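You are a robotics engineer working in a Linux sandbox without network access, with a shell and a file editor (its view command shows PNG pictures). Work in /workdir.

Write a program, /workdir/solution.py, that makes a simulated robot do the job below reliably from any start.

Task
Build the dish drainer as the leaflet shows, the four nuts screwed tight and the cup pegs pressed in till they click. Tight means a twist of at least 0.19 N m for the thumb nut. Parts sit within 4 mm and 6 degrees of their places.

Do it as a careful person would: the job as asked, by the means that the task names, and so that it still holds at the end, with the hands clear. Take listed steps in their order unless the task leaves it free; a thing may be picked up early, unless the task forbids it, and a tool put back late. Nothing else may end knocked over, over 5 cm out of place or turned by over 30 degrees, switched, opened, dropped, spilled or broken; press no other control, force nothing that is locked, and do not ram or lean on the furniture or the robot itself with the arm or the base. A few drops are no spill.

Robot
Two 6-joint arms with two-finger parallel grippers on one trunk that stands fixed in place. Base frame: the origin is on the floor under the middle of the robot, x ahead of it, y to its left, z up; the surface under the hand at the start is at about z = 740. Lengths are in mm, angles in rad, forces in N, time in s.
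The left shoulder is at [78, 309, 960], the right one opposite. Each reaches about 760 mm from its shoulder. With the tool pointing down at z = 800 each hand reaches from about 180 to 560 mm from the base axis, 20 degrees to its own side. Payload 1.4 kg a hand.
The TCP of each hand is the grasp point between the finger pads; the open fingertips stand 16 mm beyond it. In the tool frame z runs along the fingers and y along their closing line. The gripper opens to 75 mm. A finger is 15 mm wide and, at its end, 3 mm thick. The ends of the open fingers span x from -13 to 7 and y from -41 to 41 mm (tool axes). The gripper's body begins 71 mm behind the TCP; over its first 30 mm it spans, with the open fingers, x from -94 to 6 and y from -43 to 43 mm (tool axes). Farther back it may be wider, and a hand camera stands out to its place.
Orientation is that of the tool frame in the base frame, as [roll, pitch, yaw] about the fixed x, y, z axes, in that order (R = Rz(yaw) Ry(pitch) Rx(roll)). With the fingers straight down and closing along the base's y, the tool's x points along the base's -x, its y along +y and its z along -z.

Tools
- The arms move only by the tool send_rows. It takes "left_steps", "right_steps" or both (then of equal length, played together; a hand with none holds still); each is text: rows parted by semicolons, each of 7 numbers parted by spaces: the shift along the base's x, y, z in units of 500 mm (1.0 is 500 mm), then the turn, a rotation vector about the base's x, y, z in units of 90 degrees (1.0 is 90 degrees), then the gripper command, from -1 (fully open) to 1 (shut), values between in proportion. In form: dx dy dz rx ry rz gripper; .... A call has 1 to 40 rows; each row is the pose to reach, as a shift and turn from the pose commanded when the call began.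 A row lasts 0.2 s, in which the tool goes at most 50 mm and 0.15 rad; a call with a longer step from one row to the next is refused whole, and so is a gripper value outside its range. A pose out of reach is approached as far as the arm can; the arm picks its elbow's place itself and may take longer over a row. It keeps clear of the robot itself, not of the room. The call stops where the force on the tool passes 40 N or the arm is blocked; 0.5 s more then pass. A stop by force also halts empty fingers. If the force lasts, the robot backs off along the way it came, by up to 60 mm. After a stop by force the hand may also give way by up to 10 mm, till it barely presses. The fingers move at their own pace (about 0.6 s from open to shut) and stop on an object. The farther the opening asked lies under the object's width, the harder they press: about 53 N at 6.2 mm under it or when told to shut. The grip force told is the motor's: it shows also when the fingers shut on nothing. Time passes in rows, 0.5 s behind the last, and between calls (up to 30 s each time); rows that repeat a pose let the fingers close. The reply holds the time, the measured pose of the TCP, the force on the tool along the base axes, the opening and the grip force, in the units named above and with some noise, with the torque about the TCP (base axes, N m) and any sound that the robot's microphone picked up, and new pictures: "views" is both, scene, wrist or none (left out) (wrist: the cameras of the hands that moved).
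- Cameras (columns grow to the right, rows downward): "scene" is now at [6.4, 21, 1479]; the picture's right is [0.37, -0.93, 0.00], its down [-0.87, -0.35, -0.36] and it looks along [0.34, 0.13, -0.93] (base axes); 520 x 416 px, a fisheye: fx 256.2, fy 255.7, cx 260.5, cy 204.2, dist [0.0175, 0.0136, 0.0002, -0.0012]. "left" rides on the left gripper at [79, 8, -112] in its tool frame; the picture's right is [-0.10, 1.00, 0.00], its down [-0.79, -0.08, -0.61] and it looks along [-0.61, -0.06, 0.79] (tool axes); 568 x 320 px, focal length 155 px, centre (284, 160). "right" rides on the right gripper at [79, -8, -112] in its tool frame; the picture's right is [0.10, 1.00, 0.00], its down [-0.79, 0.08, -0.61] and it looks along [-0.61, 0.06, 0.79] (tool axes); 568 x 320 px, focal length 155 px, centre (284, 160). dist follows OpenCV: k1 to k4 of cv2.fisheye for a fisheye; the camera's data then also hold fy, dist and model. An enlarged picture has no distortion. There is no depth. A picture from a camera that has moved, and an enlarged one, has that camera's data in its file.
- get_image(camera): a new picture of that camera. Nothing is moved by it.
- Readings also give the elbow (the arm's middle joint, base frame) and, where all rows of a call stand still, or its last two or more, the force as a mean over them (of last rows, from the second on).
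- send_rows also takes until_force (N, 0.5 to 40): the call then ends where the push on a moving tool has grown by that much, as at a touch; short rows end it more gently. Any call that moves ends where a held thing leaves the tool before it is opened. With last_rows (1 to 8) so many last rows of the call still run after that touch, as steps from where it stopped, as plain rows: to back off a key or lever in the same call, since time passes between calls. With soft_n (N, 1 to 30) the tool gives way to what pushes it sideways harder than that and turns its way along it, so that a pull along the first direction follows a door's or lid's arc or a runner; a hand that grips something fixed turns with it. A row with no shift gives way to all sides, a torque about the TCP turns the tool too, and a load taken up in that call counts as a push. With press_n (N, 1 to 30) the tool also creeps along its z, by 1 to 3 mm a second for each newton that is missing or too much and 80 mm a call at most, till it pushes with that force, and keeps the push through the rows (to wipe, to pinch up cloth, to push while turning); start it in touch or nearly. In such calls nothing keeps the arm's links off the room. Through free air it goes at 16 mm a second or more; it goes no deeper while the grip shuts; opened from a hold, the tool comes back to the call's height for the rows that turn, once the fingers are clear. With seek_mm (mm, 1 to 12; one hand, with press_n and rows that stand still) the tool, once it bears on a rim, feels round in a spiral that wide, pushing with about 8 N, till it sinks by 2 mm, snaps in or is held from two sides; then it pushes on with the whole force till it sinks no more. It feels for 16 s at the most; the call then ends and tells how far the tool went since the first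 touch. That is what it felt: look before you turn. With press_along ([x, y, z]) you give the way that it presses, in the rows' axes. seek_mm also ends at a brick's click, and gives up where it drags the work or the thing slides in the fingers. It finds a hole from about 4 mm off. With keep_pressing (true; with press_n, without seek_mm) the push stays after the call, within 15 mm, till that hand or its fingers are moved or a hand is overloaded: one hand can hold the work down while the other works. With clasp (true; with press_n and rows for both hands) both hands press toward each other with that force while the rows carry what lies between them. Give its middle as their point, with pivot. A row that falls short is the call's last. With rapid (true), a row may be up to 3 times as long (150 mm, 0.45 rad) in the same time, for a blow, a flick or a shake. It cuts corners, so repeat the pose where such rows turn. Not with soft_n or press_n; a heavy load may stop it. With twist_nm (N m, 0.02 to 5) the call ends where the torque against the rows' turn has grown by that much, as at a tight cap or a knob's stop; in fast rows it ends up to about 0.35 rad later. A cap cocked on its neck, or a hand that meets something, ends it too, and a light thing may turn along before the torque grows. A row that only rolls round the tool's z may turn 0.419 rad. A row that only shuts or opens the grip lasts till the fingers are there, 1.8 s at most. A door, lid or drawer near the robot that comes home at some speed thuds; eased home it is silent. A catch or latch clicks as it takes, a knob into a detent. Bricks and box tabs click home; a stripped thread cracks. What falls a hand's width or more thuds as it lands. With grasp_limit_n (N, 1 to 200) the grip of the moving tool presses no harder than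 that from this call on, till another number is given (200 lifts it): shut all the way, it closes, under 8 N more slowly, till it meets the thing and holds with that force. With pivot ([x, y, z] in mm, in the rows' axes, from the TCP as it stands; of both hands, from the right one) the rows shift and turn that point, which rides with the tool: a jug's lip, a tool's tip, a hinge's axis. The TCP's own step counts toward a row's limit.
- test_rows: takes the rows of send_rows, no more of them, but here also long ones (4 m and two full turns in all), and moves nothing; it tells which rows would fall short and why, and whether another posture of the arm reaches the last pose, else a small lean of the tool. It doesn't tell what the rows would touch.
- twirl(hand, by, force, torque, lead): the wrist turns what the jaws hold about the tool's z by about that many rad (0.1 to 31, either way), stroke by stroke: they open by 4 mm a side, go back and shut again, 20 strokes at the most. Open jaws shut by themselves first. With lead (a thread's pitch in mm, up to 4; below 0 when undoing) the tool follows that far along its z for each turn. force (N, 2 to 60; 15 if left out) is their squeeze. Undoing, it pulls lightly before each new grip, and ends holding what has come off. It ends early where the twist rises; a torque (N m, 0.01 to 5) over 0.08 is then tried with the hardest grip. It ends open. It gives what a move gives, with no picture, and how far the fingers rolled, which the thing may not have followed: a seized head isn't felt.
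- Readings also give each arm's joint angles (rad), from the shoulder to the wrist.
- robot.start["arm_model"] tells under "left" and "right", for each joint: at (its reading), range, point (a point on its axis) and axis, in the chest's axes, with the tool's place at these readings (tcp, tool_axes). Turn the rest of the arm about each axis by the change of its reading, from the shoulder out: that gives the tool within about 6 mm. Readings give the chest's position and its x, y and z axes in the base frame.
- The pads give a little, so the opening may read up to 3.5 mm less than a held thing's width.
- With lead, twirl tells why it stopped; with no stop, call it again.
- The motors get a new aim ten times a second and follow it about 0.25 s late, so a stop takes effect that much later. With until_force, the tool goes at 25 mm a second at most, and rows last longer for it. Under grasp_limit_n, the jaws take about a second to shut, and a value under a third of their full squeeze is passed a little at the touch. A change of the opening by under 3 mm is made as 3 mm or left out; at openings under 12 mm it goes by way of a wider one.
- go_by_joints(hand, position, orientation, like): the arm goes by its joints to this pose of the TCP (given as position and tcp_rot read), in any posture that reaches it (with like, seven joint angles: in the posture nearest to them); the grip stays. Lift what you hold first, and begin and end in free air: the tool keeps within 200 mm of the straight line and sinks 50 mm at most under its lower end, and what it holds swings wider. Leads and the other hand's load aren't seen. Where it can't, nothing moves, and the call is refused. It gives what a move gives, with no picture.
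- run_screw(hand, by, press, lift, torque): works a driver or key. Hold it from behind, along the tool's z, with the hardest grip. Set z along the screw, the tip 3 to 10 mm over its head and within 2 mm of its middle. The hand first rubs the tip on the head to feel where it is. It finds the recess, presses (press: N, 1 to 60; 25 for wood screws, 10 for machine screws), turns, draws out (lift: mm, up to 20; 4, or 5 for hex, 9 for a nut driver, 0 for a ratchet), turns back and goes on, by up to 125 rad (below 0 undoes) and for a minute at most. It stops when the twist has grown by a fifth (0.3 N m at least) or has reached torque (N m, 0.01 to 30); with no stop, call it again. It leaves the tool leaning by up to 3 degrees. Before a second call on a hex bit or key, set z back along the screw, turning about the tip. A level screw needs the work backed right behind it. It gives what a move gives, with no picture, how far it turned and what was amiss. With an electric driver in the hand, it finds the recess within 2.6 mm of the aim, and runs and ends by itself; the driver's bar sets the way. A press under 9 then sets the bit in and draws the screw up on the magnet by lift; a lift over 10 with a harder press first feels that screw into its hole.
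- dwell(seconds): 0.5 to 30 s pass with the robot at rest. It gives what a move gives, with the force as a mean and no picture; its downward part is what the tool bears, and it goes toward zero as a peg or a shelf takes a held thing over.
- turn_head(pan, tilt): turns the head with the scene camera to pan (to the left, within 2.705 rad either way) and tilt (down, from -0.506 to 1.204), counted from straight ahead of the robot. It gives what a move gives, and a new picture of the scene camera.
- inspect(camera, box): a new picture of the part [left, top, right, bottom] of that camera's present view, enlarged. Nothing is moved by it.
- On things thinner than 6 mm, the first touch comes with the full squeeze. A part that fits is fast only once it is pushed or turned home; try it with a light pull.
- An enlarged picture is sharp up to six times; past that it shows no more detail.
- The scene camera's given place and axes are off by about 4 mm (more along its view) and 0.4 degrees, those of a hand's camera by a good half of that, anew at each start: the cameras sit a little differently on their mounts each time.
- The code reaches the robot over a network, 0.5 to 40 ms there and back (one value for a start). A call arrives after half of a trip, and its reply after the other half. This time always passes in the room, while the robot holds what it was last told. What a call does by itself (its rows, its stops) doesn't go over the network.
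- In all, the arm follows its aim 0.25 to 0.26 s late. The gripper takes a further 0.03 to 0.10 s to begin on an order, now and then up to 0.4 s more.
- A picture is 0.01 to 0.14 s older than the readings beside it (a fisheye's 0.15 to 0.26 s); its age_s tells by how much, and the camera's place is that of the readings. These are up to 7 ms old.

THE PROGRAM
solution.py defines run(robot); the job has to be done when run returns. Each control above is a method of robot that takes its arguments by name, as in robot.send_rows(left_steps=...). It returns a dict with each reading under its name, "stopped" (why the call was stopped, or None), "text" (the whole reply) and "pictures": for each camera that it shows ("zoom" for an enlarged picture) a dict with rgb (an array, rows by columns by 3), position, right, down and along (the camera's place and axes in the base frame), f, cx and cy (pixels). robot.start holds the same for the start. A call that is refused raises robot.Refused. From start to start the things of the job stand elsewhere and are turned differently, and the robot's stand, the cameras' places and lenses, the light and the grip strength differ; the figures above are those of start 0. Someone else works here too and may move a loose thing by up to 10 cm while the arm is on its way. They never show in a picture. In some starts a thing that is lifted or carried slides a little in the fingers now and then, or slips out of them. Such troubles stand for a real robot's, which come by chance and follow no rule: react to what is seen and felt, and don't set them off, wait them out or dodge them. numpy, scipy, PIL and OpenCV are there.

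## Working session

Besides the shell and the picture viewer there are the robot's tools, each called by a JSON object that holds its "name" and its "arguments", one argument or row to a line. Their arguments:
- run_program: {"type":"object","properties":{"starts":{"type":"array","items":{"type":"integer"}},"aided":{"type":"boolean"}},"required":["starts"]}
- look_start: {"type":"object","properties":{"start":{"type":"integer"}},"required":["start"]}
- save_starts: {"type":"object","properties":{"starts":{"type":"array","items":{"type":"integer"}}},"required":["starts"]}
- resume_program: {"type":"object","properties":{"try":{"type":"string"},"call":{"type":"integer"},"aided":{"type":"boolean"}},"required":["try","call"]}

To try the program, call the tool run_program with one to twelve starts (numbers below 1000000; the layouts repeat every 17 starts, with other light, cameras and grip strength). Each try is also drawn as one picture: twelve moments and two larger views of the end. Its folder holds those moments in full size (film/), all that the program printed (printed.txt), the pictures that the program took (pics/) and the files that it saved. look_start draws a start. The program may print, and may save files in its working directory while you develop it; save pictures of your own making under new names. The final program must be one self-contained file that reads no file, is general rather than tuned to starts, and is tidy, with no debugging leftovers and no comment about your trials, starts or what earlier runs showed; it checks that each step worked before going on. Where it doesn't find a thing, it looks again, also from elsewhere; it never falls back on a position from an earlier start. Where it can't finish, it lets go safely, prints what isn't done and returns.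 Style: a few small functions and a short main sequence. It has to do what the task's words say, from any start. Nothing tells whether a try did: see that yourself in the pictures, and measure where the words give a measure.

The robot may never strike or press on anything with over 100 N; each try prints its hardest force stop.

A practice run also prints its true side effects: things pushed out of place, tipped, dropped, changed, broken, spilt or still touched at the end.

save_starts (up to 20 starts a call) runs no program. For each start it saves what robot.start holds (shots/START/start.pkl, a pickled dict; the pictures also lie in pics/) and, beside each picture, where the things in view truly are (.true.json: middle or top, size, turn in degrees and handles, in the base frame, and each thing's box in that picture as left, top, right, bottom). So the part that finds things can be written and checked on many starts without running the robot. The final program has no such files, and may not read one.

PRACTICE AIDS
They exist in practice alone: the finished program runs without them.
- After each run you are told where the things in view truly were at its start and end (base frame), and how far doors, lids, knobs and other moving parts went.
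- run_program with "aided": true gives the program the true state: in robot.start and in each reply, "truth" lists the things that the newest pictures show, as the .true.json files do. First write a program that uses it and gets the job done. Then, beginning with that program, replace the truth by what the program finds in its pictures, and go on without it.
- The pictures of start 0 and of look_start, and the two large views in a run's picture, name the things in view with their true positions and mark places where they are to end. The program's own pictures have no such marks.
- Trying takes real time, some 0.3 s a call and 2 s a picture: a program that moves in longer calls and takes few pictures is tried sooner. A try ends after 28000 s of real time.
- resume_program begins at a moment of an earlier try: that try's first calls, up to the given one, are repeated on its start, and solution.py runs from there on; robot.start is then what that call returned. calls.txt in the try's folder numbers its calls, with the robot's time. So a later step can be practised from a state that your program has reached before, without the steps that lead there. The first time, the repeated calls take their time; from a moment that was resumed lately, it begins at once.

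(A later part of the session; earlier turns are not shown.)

```bash
cd /workdir && cat src/f_plan.py dev3.py
```

```text
# ---------------------------------------------------------------- planning

Grip = collections.namedtuple("Grip", "heights opening width headings turns offsets give lift entry rim seated")
EVERY_WAY, BOTH_WAYS = np.arange(0, 360, 15), (0, 180)
TWIST = [15, -15, 30, -30]
# Where the pads take each part and how far askew they may, only to move it over the table; the heights that clear its seats;
# how much too high it rests on the rim of its place, and under which height it must be inside.
GRIPS = {"rail": Grip((11,), 36, 24, (0,), BOTH_WAYS, (0, 25, -25, 50, -50), [], 15, 37, None, 6),
         "nut": Grip((9.5,), 38, 25, (0,), EVERY_WAY, (0,), [], 15, 11, 5.3, 2.6),
         "tall hoop": Grip((107, 116), 26, 12, (90,), BOTH_WAYS, (0,), [], 36, 27, 20, 10),
         "low hoop": Grip((73, 82, 84), 26, 12, (90,), BOTH_WAYS, (0,), [], 36, 27, 20, 10),
         "peg": Grip((85,), 34, 16, (0,), EVERY_WAY, (0,), [], 22, 21, 14.5, 9.5),
         "pot": Grip((50, 68), 75, 56, (0,), EVERY_WAY, (0,), [], 35, 16, 9.2, 4.6),
         "divider": Grip((85,), 40, 22, (0, 90), BOTH_WAYS, (0,), TWIST, 15, 84, 76, 10),
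         "rim": Grip((17.5,), 20, 4, (0,), BOTH_WAYS, (0, 15, -15, 30, -30), [], 25, 25, None, None)}
TILTS = np.radians([-20, -10, 0, 10, 20, 28, 35, 42, 48, 52, 55, 58, 63])
SLIDE, ASTRAY, OVERHANG = 9.5, 38.0, {"base": 36, "hoop holder": 90}
Transfer = collections.namedtuple("Transfer", "cost hand part take hold")
NO_WAY = Transfer(np.inf, None, None, None, None)


@functools.lru_cache(None)
def skin(kind):
    """Points all over a shape's surface."""
    points = []
    for solid in SHAPES[kind]:
        low, high = solid.corners.min(0), solid.corners.max(0)
        grid = corners(*[np.linspace(a + 0.1, b - 0.1, int((b - a) / 9) + 2) for a, b in zip(low, high)])
        depth = (grid @ solid.planes[:, :3].T + solid.planes[:, 3]).max(1)
        points += [grid[(depth < 0) & (depth > -5)]] + [np.linspace(a, b, int(norm(b - a) / 8) + 2) for a, b in solid.ends]
    points = np.vstack(points)
    return points[np.unique(np.round(points / 4), axis=0, return_index=True)[1]]


def hand_skin(opening):
    return np.vstack([skin("finger+") + (0, opening / 2, 0), skin("finger-") - (0, opening / 2, 0), skin("palm")])


def grasp(point, heading, tilt):
    """The tool's pose that has a point between the pads; nearer their tips where the tool leans far."""
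    return tool_pose(point, heading, tilt) @ frame(-PAD - np.clip(17 * tilt - 13, 0, 3.5) * UP)


def map_pixels(points):
    return (MAP_CORNER - points[:, :2])[:, ::-1] / CELL


def hull_mask(points):
    mask = np.zeros(MAP_SIZE, np.uint8)
    fill(mask, map_pixels(points), 1)
    return mask > 0


def carried(poses, points):
    return points @ np.swapaxes(poses[..., :3, :3], -1, -2) + poses[..., None, :3, 3]


def off_plate(points):
    """How far some points keep off the margin round the robot's plate."""
    x, z = points[..., 0], points[..., 2]
    return np.hypot(np.maximum(x - PLATE_X, 0), z - z.clip(*PLATE_Z)).min(-1) - PLATE_MARGIN


def blind(poses):
    """Whether the robot's plate may hide the fingertips from the hand's camera."""
    return off_plate(carried(poses, np.linspace(EYE, PAD, 12))) < -4


class Room:
    """The heights of all that stands around, widened by a tight and by a roomy margin.
    After a setback its costs are shuffled a little, so that the next try is not the same."""

    def __init__(self, world, without=()):
        heights = world.clutter.copy()
        solids = [apply(body.pose, solid.corners) for body in world.standing(without) for solid in body.solids if solid.bulk]
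        for points in sorted(solids, key=lambda points: points[:, 2].max()):
            fill(heights, map_pixels(points), float(points[:, 2].max()))
        self.heights, self.whim = np.maximum(heights, world.clutter), world.whim
        self.tight, self.roomy = [cv2.dilate(self.heights, cv2.getStructuringElement(cv2.MORPH_ELLIPSE, (k, k))) for k in (3, 13)]

    def clearance(self, poses, points, roomy=False):
        """How far some points, which ride on the poses, stay above things and off the robot's plate."""
        p = carried(poses, points)
        return np.minimum((p[..., 2] - (self.roomy if roomy else self.tight)[cells_of(p)]).min(-1), off_plate(p))

    def cost(self, hand, poses, opening, lift):
        """How awkward it is for a hand to come down by the lift to each pose; infinite if it cannot."""
        cost = np.maximum(strain(hand.joints_to(poses)), strain(hand.joints_to(raised(poses, lift))))
        fine, points = np.isfinite(cost), hand_skin(opening)
        tight, roomy = self.clearance(poses[fine], points), self.clearance(poses[fine], points[points[:, 2] < -15], True)
        cost[fine] += np.where(tight < -0.5, np.inf, np.clip(1 - roomy / 10, 0, 1.5)) + 2 * blind(poses[fine])
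        return cost + min(self.whim, 1) * np.random.default_rng(self.whim).random(cost.shape)


def exits(room, hand, T, points):
    """Postures with room around them that lie in a straight, rising line from a pose; and the length of each line."""
    inward = unit((shoulder(hand.name) - T[:3, 3]) * (1, 1, 0))
    ways = [UP, UP + 0.4 * inward, UP + inward, UP + (0.7, 0, 0), UP + (2, 0, 0)]
    for height, way in [(0, UP), *itertools.product((20, 45, 75, 110, 150, 200), ways)]:
        poses = np.array([shifted(T, u * way) for u in np.linspace(0, height, int(height * norm(way) / 5) + 1)])
        postures, clear, plate = hand.joints_to(poses), room.clearance(poses, points), off_plate(carried(poses, points))
        reachable = np.isfinite(postures[-1]).all() and np.isfinite(strain(postures[1:], 0.02)).all()
        free = clear.min() >= min(clear[0], 2) and plate.min() >= min(plate[0], 16)
        if reachable and free and room.clearance(poses[-1], points, True) > 12:
            yield postures[-1], height * (1 + norm(way - UP)) / 2


def vantage(room, pose, opening):
    """A pose with room around it, turned like a blind one, that has the camera ahead of the robot's plate."""
    poses = np.array([shifted(pose, (PLATE_X + 15 - apply(pose, EYE)[0], 0, z)) for z in range(30, 200, 15)])
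    return poses[(room.clearance(poses, hand_skin(opening), True) > 12).argmax()]


def tilt_cost(tilt):
    return (np.maximum(abs(tilt), -1.5 * tilt) / 0.6) ** 2


def turns_of(kind):
    return np.array([frame(rotation=rz(a)) for a in np.radians(GRIPS[kind].turns)])


def plan_transfer(room, hands, part, goal, room_there=None):
    """The easiest way for one hand to take a part and set it at a goal: the tool's pose there and on the part."""
    grip, best = GRIPS[part.kind], NO_WAY._replace(part=part)
    ways = list(itertools.product(np.radians(grip.headings), TILTS, grip.offsets, grip.heights))
    holds = np.array([grasp((x, 0, z), heading, tilt) for heading, tilt, x, z in ways])
    variants = turns_of(part.kind) @ holds[:, None]
    onto_table = goal[2, 3] < TABLE_Z + 1
    gives = np.radians([0] + grip.give * bool(onto_table))
    takes = part.pose @ np.array([frame(rotation=rz(a)) for a in gives]) @ variants[:, :, None]
    way_cost = np.array([tilt_cost(tilt) + (x / 45) ** 2 + min((z - grip.heights[0]) / 8, 1.5) for _, tilt, x, z in ways])
    entry = 15 if onto_table else grip.entry
    for hand in hands:
        take = (room.cost(hand, takes, grip.opening, grip.lift) + (gives / 0.3) ** 2).reshape(len(ways), -1)
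        cost = way_cost + take.min(1) + (room_there or room).cost(hand, goal @ variants, grip.width + 6, entry + 8).min(1)
        for i in cost.argsort()[:4]:
            pose = takes[i].reshape(-1, 4, 4)[take[i].argmin()]
            if cost[i] < best.cost and any(exits(room, hand, raised(pose, grip.lift), hand_skin(grip.opening))):
                best = Transfer(cost[i], hand, part, pose, holds[i])
    return best


def stretch(*places):
    """How far one arm has to stretch to get to all these places."""
    return np.min([sum(np.maximum(norm((p - shoulder(hand))[..., :2]) - 430, 0) for p in places) for hand in SIDE], 0) / 80


def plan_rest(world, part, goal=None, avoid=None):
    """A free place on the table to set a part down: out of a mask's way, or on the way to a goal."""
    room, here = Room(world, [part]), part.pose
    taken = (room.heights > TABLE_Z) | ~world.table | (avoid if avoid is not None else False)
    space = distance_to(taken)[::10, ::10].ravel()
    spots = MAP[::10, ::10].reshape(-1, 3)
    rank = stretch(spots, part.place) + stretch(spots, spots if goal is None else goal[:3, 3])
    rank += np.maximum(60 - space, 0) / 20 + norm(spots - part.place) / 400
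    rank[(space < min(GRIPS[part.kind].width, 30) + 5) | (norm(spots - part.place) < 30)] = np.inf
    best = (np.inf, None, None)
    for _ in range(14):
        i = rank.argmin()
        if np.isinf(rank[i]):
            break
        for yaw in {yaw_of(here), yaw_of(here if goal is None or part.kind in ROUND else goal)}:
            spot = on_table(*spots[i, :2], yaw)
            if room.clearance(spot, skin(part.kind), True) < -1:
                continue
            first = plan_transfer(room, world.hands, part, spot)
            cost = first.cost + rank[i] / 2
            if goal is not None and cost < best[0]:
                cost += plan_transfer(room, world.hands, Body(part.kind, spot), goal).cost
            best = min(best, (cost, first, spot), key=lambda option: option[0])
        rank[norm(spots - spots[i]) < 45] = np.inf
    return best


def free_spot(world, hand):
    """The roomiest place on the table within a hand's easy reach."""
    space = distance_to((Room(world).heights > TABLE_Z) | ~world.table) - abs(norm((MAP - shoulder(hand.name))[..., :2]) - 380) / 3
    return on_table(*MAP[np.unravel_index(space.argmax(), MAP_SIZE)][:2], yaw_of(hand.held.pose))


def small_things(world, but):
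    return [b for b in world.standing([but]) if b.parent is None and b.kind in ("nut", "pot", "divider")]


def in_way(thing, shifts, other):
    """For each of some shifts of a thing, whether another, small one lies in its way."""
    path = shifts[:, None] * np.linspace(0.1, 1, 12)[:, None]
    beside = abs(apply(inv(thing.pose), other.place - path)[..., :2]) - skin(thing.kind)[:, :2].max(0)
    now = abs(apply(inv(thing.pose), other.place)[:2]) - skin(thing.kind)[:, :2].max(0)
    return norm(beside.clip(0)).min(1) < min(norm(skin(other.kind)[:, :2]).max() + 12, norm(now.clip(0)) - 0.5)


def slide_costs(world, thing, shifts):
    """What it costs to clear the way for each of some shifts of a thing; infinite if it would meet something large,
    end hard by a loose rail or under the robot, or hang too far over the table's edge."""
    small, side = small_things(world, thing), np.linspace(-1, 1, 21)
    edge = np.vstack([corners(side, (-1, 1), [0]), corners((-1, 1), side, [0])]) * (skin(thing.kind).max(0) + 3)
    path, cost = shifts[:, None] * np.linspace(0, 1, 12)[:, None], np.zeros(len(shifts))
    rails = [hull_mask(extent([b])) for b in world.standing([thing, world.base]) if b.kind == "rail"]
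    tests = [(Room(world, [thing] + small).heights > TABLE_Z, edge, path), (MAP[..., 0] < 215, edge, path[:, [0, -1]]),
             (distance_to(world.table) > OVERHANG.get(thing.kind, 12), edge, path[:, [0, -1]])]
    for mask, points, where in tests + [(distance_to(rail) < 14, edge, path[:, [0, -1]]) for rail in rails]:
        touching = mask[cells_of(apply(thing.pose, points) + where[:, :, None])].sum(-1)
        cost[(touching > touching[:, :1]).any(1)] = np.inf
    for other in small:
        cost[in_way(thing, shifts, other)] += np.inf if other in world.stuck or thing.kind in GRIPS else 1.5
    return cost


def plan_shift(world, jobs):
    """Where to slide the base so that jobs (hands, point on the base, weight) come within easy reach."""
    shifts = corners(np.arange(-220, 31, 10), np.arange(-200, 201, 10), [0])
    cost = (norm(shifts) > 0) * 2 * len(world.family(world.base)) + norm(shifts) / 150 + slide_costs(world, world.base, shifts)
    for hands, point, weight in jobs:
        reach = np.min([norm((apply(world.base.pose, point) + shifts - shoulder(hand))[:, :2]) for hand in hands], 0)
        cost += weight * (np.maximum(reach - 450, 0) / 50) ** 2
    return shifts[cost.argmin()]


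def plan_drag(world, thing, shift):
    """The easiest way to slide a thing: the base by its rim, a holder by what it holds, a part by itself."""
    handles, lead = [body for body in world.family(thing) if body.kind in GRIPS], np.zeros(3)
    if thing is world.base:
        way = shift @ thing.pose[:3, :3]
        lead = way / (abs(way[:2]) / (148, 108)).max()
        handles = [Body("rim", frame((np.clip(lead[0], -125, 125), np.copysign(108, way[1]), 0)), thing),
                   Body("rim", frame((np.copysign(148, way[0]), np.clip(lead[1], -85, 85), 0), rz(np.pi / 2)), thing)]
    plans = [plan_transfer(Room(world, [h]), world.hands, h, shifted(h.pose, shift), Room(world, [thing] + small_things(world, thing)))
             for h in handles]
    return min(plans, default=NO_WAY, key=lambda plan: plan.cost + norm(plan.part.place - apply(thing.pose, lead)) / 40)


def plan_room(world, part, cost_then):
    """Which neighbour of a part to slide, and how, so that a cost falls most.
    A holder goes far only if it will still hold something to pull it back by."""
    best = (np.inf, None, None)
    for thing in [b for b in world.standing()[:-1] if b.parent is None and b is not part]:
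        here, far = thing.local, thing in world.holders and any(b.kind != part.kind for b in world.family(thing)[1:])
        if norm(apply(here, skin(thing.kind)) - part.place).min() > 150 and thing is not world.base:
            continue
        shifts = lathe(0, 0, [(32, 0)] + [(60, 0), (90, 0), (120, 0)] * far, 8) @ here[:3, :3].T
        for shift, cost in zip(shifts, slide_costs(world, thing, shifts) + norm(shifts) / 150):
            astray = thing in world.holders and norm(world.slid[thing] + shift) > ASTRAY
            if cost < best[0] and (far or not astray):
                thing.local = shifted(here, shift)
                cost, thing.local = cost + cost_then() + 0.6 * astray, here
                if cost < best[0]:
                    best = min(best, (cost + plan_drag(world, thing, shift).cost / 2, thing, shift), key=lambda option: option[0])
    return best


def plan_strokes(room, hands, nut):
    """The hand, its tilt and the range of headings for turning a nut clockwise."""
    headings, best = np.radians(np.arange(360, -360, -6)), (np.inf, None, 0, 0, 0)
    for hand, tilt in itertools.product(hands, TILTS[TILTS > -0.1]):
        poses = np.array([grasp(nut + GRIPS["nut"].heights[0] * UP, heading, tilt) for heading in headings[:60]])
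        cost = np.tile(room.cost(hand, poses, 34, 25), 2)
        for steps in range(6, 27, 2):
            worst = np.lib.stride_tricks.sliding_window_view(cost, steps + 1).max(1)
            i = worst.argmin()
            if worst[i] + tilt_cost(tilt) + 30 / steps < best[0]:
                best = (worst[i] + tilt_cost(tilt) + 30 / steps, hand, tilt, headings[i], headings[i + steps])
    return best


def plan_route(room, hand, goal, opening):
    """Joint postures that lead the hand, and what it holds, from above where it is to above a goal."""
    points = hand_skin(opening)
    if hand.held:
        held = apply(hand.held.pose, skin(hand.held.kind))
        points = np.vstack([points, apply(inv(hand.pose), np.vstack([held, held - SLIDE * UP]))])
    starts, ends = [list(exits(room, hand, T, points)) for T in (hand.pose, goal)]
    draws = np.random.default_rng(0).uniform((220, -150, 830, -2.6, -0.1), (520, 480, 1100, 2.6, 0.6), (300, 5))
    poses = np.array([tool_pose(draw[:3] * (1, SIDE[hand.name], 1), *draw[3:]) for draw in draws])
    poses = poses[np.isfinite(strain(hand.joints_to(poses)))]
    stops = np.array([q for q, _ in ends + starts] + list(hand.joints_to(poses[room.clearance(poses, points, True) > 20])))
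    length = norm((stops[:, None] - stops) * (400, 350, 300, 200, 200, 130)) + 40
    to_go = (length[:, :len(ends)] + [extra for _, extra in ends]).min(1, initial=np.inf)
    to_go[:len(ends)] = [extra for _, extra in ends]
    queue, reached = sorted((extra + to_go[i], extra, [i]) for i, (_, extra) in enumerate(starts, len(ends))), set()
    for _ in range(6000):
        if not queue or not ends:
            break
        _, so_far, path = heapq.heappop(queue)
        if path[-1] in reached:
            continue
        if len(path) > 1:
            leg = np.linspace(*stops[path[-2:]], int(length[path[-2], path[-1]] / 16))[1:-1]
            if any(room.clearance(hand.true_pose(q), points, True) < 12 for q in [*leg[2::4], *leg]):
                continue
        if path[-1] < len(ends):
            return stops[path]
        reached.add(path[-1])
        for i, step in enumerate(length[path[-1]]):
            if i not in reached:
                heapq.heappush(queue, (so_far + step + to_go[i], so_far + step, path + [i]))
    raise Trouble(f"the {hand.name} hand finds no free way to {goal[:3, 3].round()}")


import pickle, sys, glob, traceback, time
np.set_printoptions(precision=1,suppress=True,linewidth=220)
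K=np.array([1,1,1,1e3,1e3,1e3]); SHOTS=[]; LINES=[]; CALLS=[0]
TRUTH={}; SEEN=[]
def heard_text(r):
    return [l for l in r['text'].split('\n') if any(w in l.lower() for w in ('sound','click','thud','crack','heard'))]
class Count:
    def __init__(s,robot): s.r=robot; s.start=robot.start; s.Refused=robot.Refused
    def __getattr__(s,n):
        f=getattr(s.r,n)
        def g(**k):
            CALLS[0]+=1; r=f(**k); TAPE.append(r); del TAPE[:-4]
            for l in r['text'].split('\n'):
                if 'out of reach' in l: debug('SHORT',l[l.index(':'):],CALLS[0])
            for t in r.get('truth') or []: TRUTH[t['name'],tuple(np.round(np.array(t['centre'][:2])/25))]=(CALLS[0],t)
            SEEN.extend(r.get("truth") or [] if r.get("pictures") else [])
            if r.get('stopped') and 'twist_nm' not in k: debug('STOPPED',r['stopped'])
            if n=='send_rows' and heard_text(r): debug('HEARD',heard_text(r))
            return r
        return g
_dbg=open('debug.txt','w')
def debug(*a,**k): print(*a,**k,file=_dbg,flush=True)
def snap(views,bodies,world,tag=''):
    sc=world.scene(); ims=[]
    for v in views:
        im=v.rgb.copy()
        for b in bodies:
            for p in Edges(b,v,sc,4).pixels().round().astype(int):
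                if v.holds(p,0): im[p[1],p[0]]=(255,0,255)
        ims.append(im)
    im=np.hstack(ims); cv2.putText(im,f'{len(SHOTS)} {tag}',(4,14),0,.5,(255,255,0),1)
    cv2.imwrite(f's{len(SHOTS):03d}.jpg',im[...,::-1],[1,95]); debug(f'   [s{len(SHOTS)} c{CALLS[0]}]'); SHOTS.append(tag)
for _c in (Body,Solid,Hand,World): setattr(sys.modules['__main__'],_c.__name__,_c); _c.__module__='__main__'
def checkpoint(world,name):
    r=world.robot; name=name.replace(' ','_')
    for o in world.hands+[world]: o.robot=None
    pickle.dump((world,CALLS[0]),open(name+'.pkl','wb')); debug('CHECKPOINT',name,CALLS[0])
    for o in world.hands+[world]: o.robot=r
def restore(robot,run,name):
    world,CALLS[0]=pickle.load(open(glob.glob(f'/workdir/runs/{run}*/{name}.pkl')[0],'rb'))
    for o in world.hands+[world]: o.robot=robot
    for b in world.kit+[world.trunk]+[b for h in world.hands for b in h.bodies]: b.solids=SHAPES.get(b.kind,[])
    return world
_run=run
def run(robot):
    t=time.time()
    try: (globals().get('resumed') or _run)(Count(robot))
    except Exception: debug(traceback.format_exc()); print(traceback.format_exc()[-400:])
    print('real time',round(time.time()-t))
JLOG=[]; _send=Hand.send
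def _logged(self,aims,**o):
    try: return _send(self,aims,**o)
    finally: JLOG.append((CALLS[0],self.name,sys._getframe(1).f_code.co_name,[f.name for f in traceback.extract_stack()][-8:],joints_for(self.name,self.aim),self.joints,self.force,np.array(self.reply[self.name+'_torque']),self.opening,self.held and self.held.kind))
Hand.send=_logged
import atexit
_run2=run
def run(robot):
    _run2(robot); pickle.dump(JLOG,open('jlog.pkl','wb'))
def verdict(robot):
    T={}
    def add(r):
        for t in r.get('truth') or []:
            if not any(n==t['name'] and norm(np.array(c)-t['centre'])<4 for n,c in T): T[t['name'],tuple(t['centre'])]=t
    add(robot.turn_head(pan=0.0,tilt=1.0))
    B=[t for t in T.values() if t['name']=='drainer base']
    if not B: return
    B=on_table(*B[0]['centre'][:2],np.radians(B[0]['yaw']))
    for l in range(100,400,45):
        for t in (170,215,260): add(robot.inspect(camera='scene',box=[l,t,l+50,t+50]))
    names={'drainer rail':('rail',10),'thumb nut':('nut',7-THREAD),'tall hoop':('tall hoop',61),'low hoop':('low hoop',43.5),'cup peg':('peg',50),'cutlery pot':('pot',40),'pot divider':('divider',50)}
    out=[]; ok=0
    for (n,c),t in T.items():
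        if n in names:
            k,h=names[n]; p=apply(inv(B),c); d=min((p-g-h*UP for g in np.array(STEPS[k])),key=norm)
            yaw=0 if k in ROUND else np.degrees(wrap(np.radians(t['yaw'])-yaw_of(B),np.pi))
            good=norm(d)<4 and t['tilt']<6 and abs(yaw)<6; ok+=good
            out.append(f"{k[:4]} {norm(d):.1f}/{t['tilt']}"+(f"/y{yaw:.0f}" if abs(yaw)>2 else '')+('' if good else f' BAD{c}'))
    debug('VERDICT',ok,'of 17:',', '.join(o for o in out if 'BAD' not in o or ok>12))
_run3=run
def run(robot):
    _run3(robot)
    if 'truth' in robot.start: verdict(robot)
NAMES={'rail':('drainer rail',10),'nut':('thumb nut',7),'tall hoop':('tall hoop',61),'low hoop':('low hoop',43.5),'peg':('cup peg',50),'pot':('cutlery pot',40),'divider':('pot divider',50),'base':('drainer base',0),'hoop holder':('hoop holder',17),'peg holder':('peg holder',10)}
_look=look
def look(world,hand,view,traced,slack,spots):
    SEEN[:]=TAPE[-1].get('truth') or []; share=_look(world,hand,view,traced,slack,spots); part=traced[0]
    n,h=NAMES[part.kind]; c=apply(part.pose,(0,0,h)); P=[t for t in SEEN if t['name']==n]; B=[t for t in SEEN if t['name']=='drainer base']
    if P:
        t=min(P,key=lambda t:norm(c-t['centre'])); rel=''
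        if B and world.base in traced and part is not world.base:
            e=apply(inv(world.base.pose),c)-apply(inv(on_table(*B[0]['centre'][:2],np.radians(B[0]['yaw']))),t['centre']); rel=f' rel {e}'
        debug('  TRUE',part.kind,'held' if hand.held else 'stand',c-t['centre'],'tilt',t['tilt'],rel)
    return share
TAPE=[]; _rec=open('looks.pkl','wb')
Body.__getstate__=lambda s:{k:v for k,v in s.__dict__.items() if k!='solids'}
Body.__setstate__=lambda s,d:s.__dict__.update(d,solids=SHAPES.get(d['kind'],[]))
def recorded(fn):
    def g(world,*args):
        keep=world.robot,world.clutter,world.table; world.clutter=world.table=None
        for o in world.hands+[world]: o.robot=None
        blob=pickle.dumps((world,args)); _,world.clutter,world.table=keep
        for o in world.hands+[world]: o.robot=keep[0]
        TAPE.clear()
        try: return fn(world,*args)
        finally: pickle.dump((fn.__name__,CALLS[0],len(SHOTS)-1,blob,[{**r,'pictures':{n:{**p,'rgb':int(p['rgb'].sum(dtype=np.int64))} for n,p in r['pictures'].items()}} for r in TAPE]),_rec); _rec.flush()
    return g
sight=recorded(sight); look_at=recorded(look_at)
```

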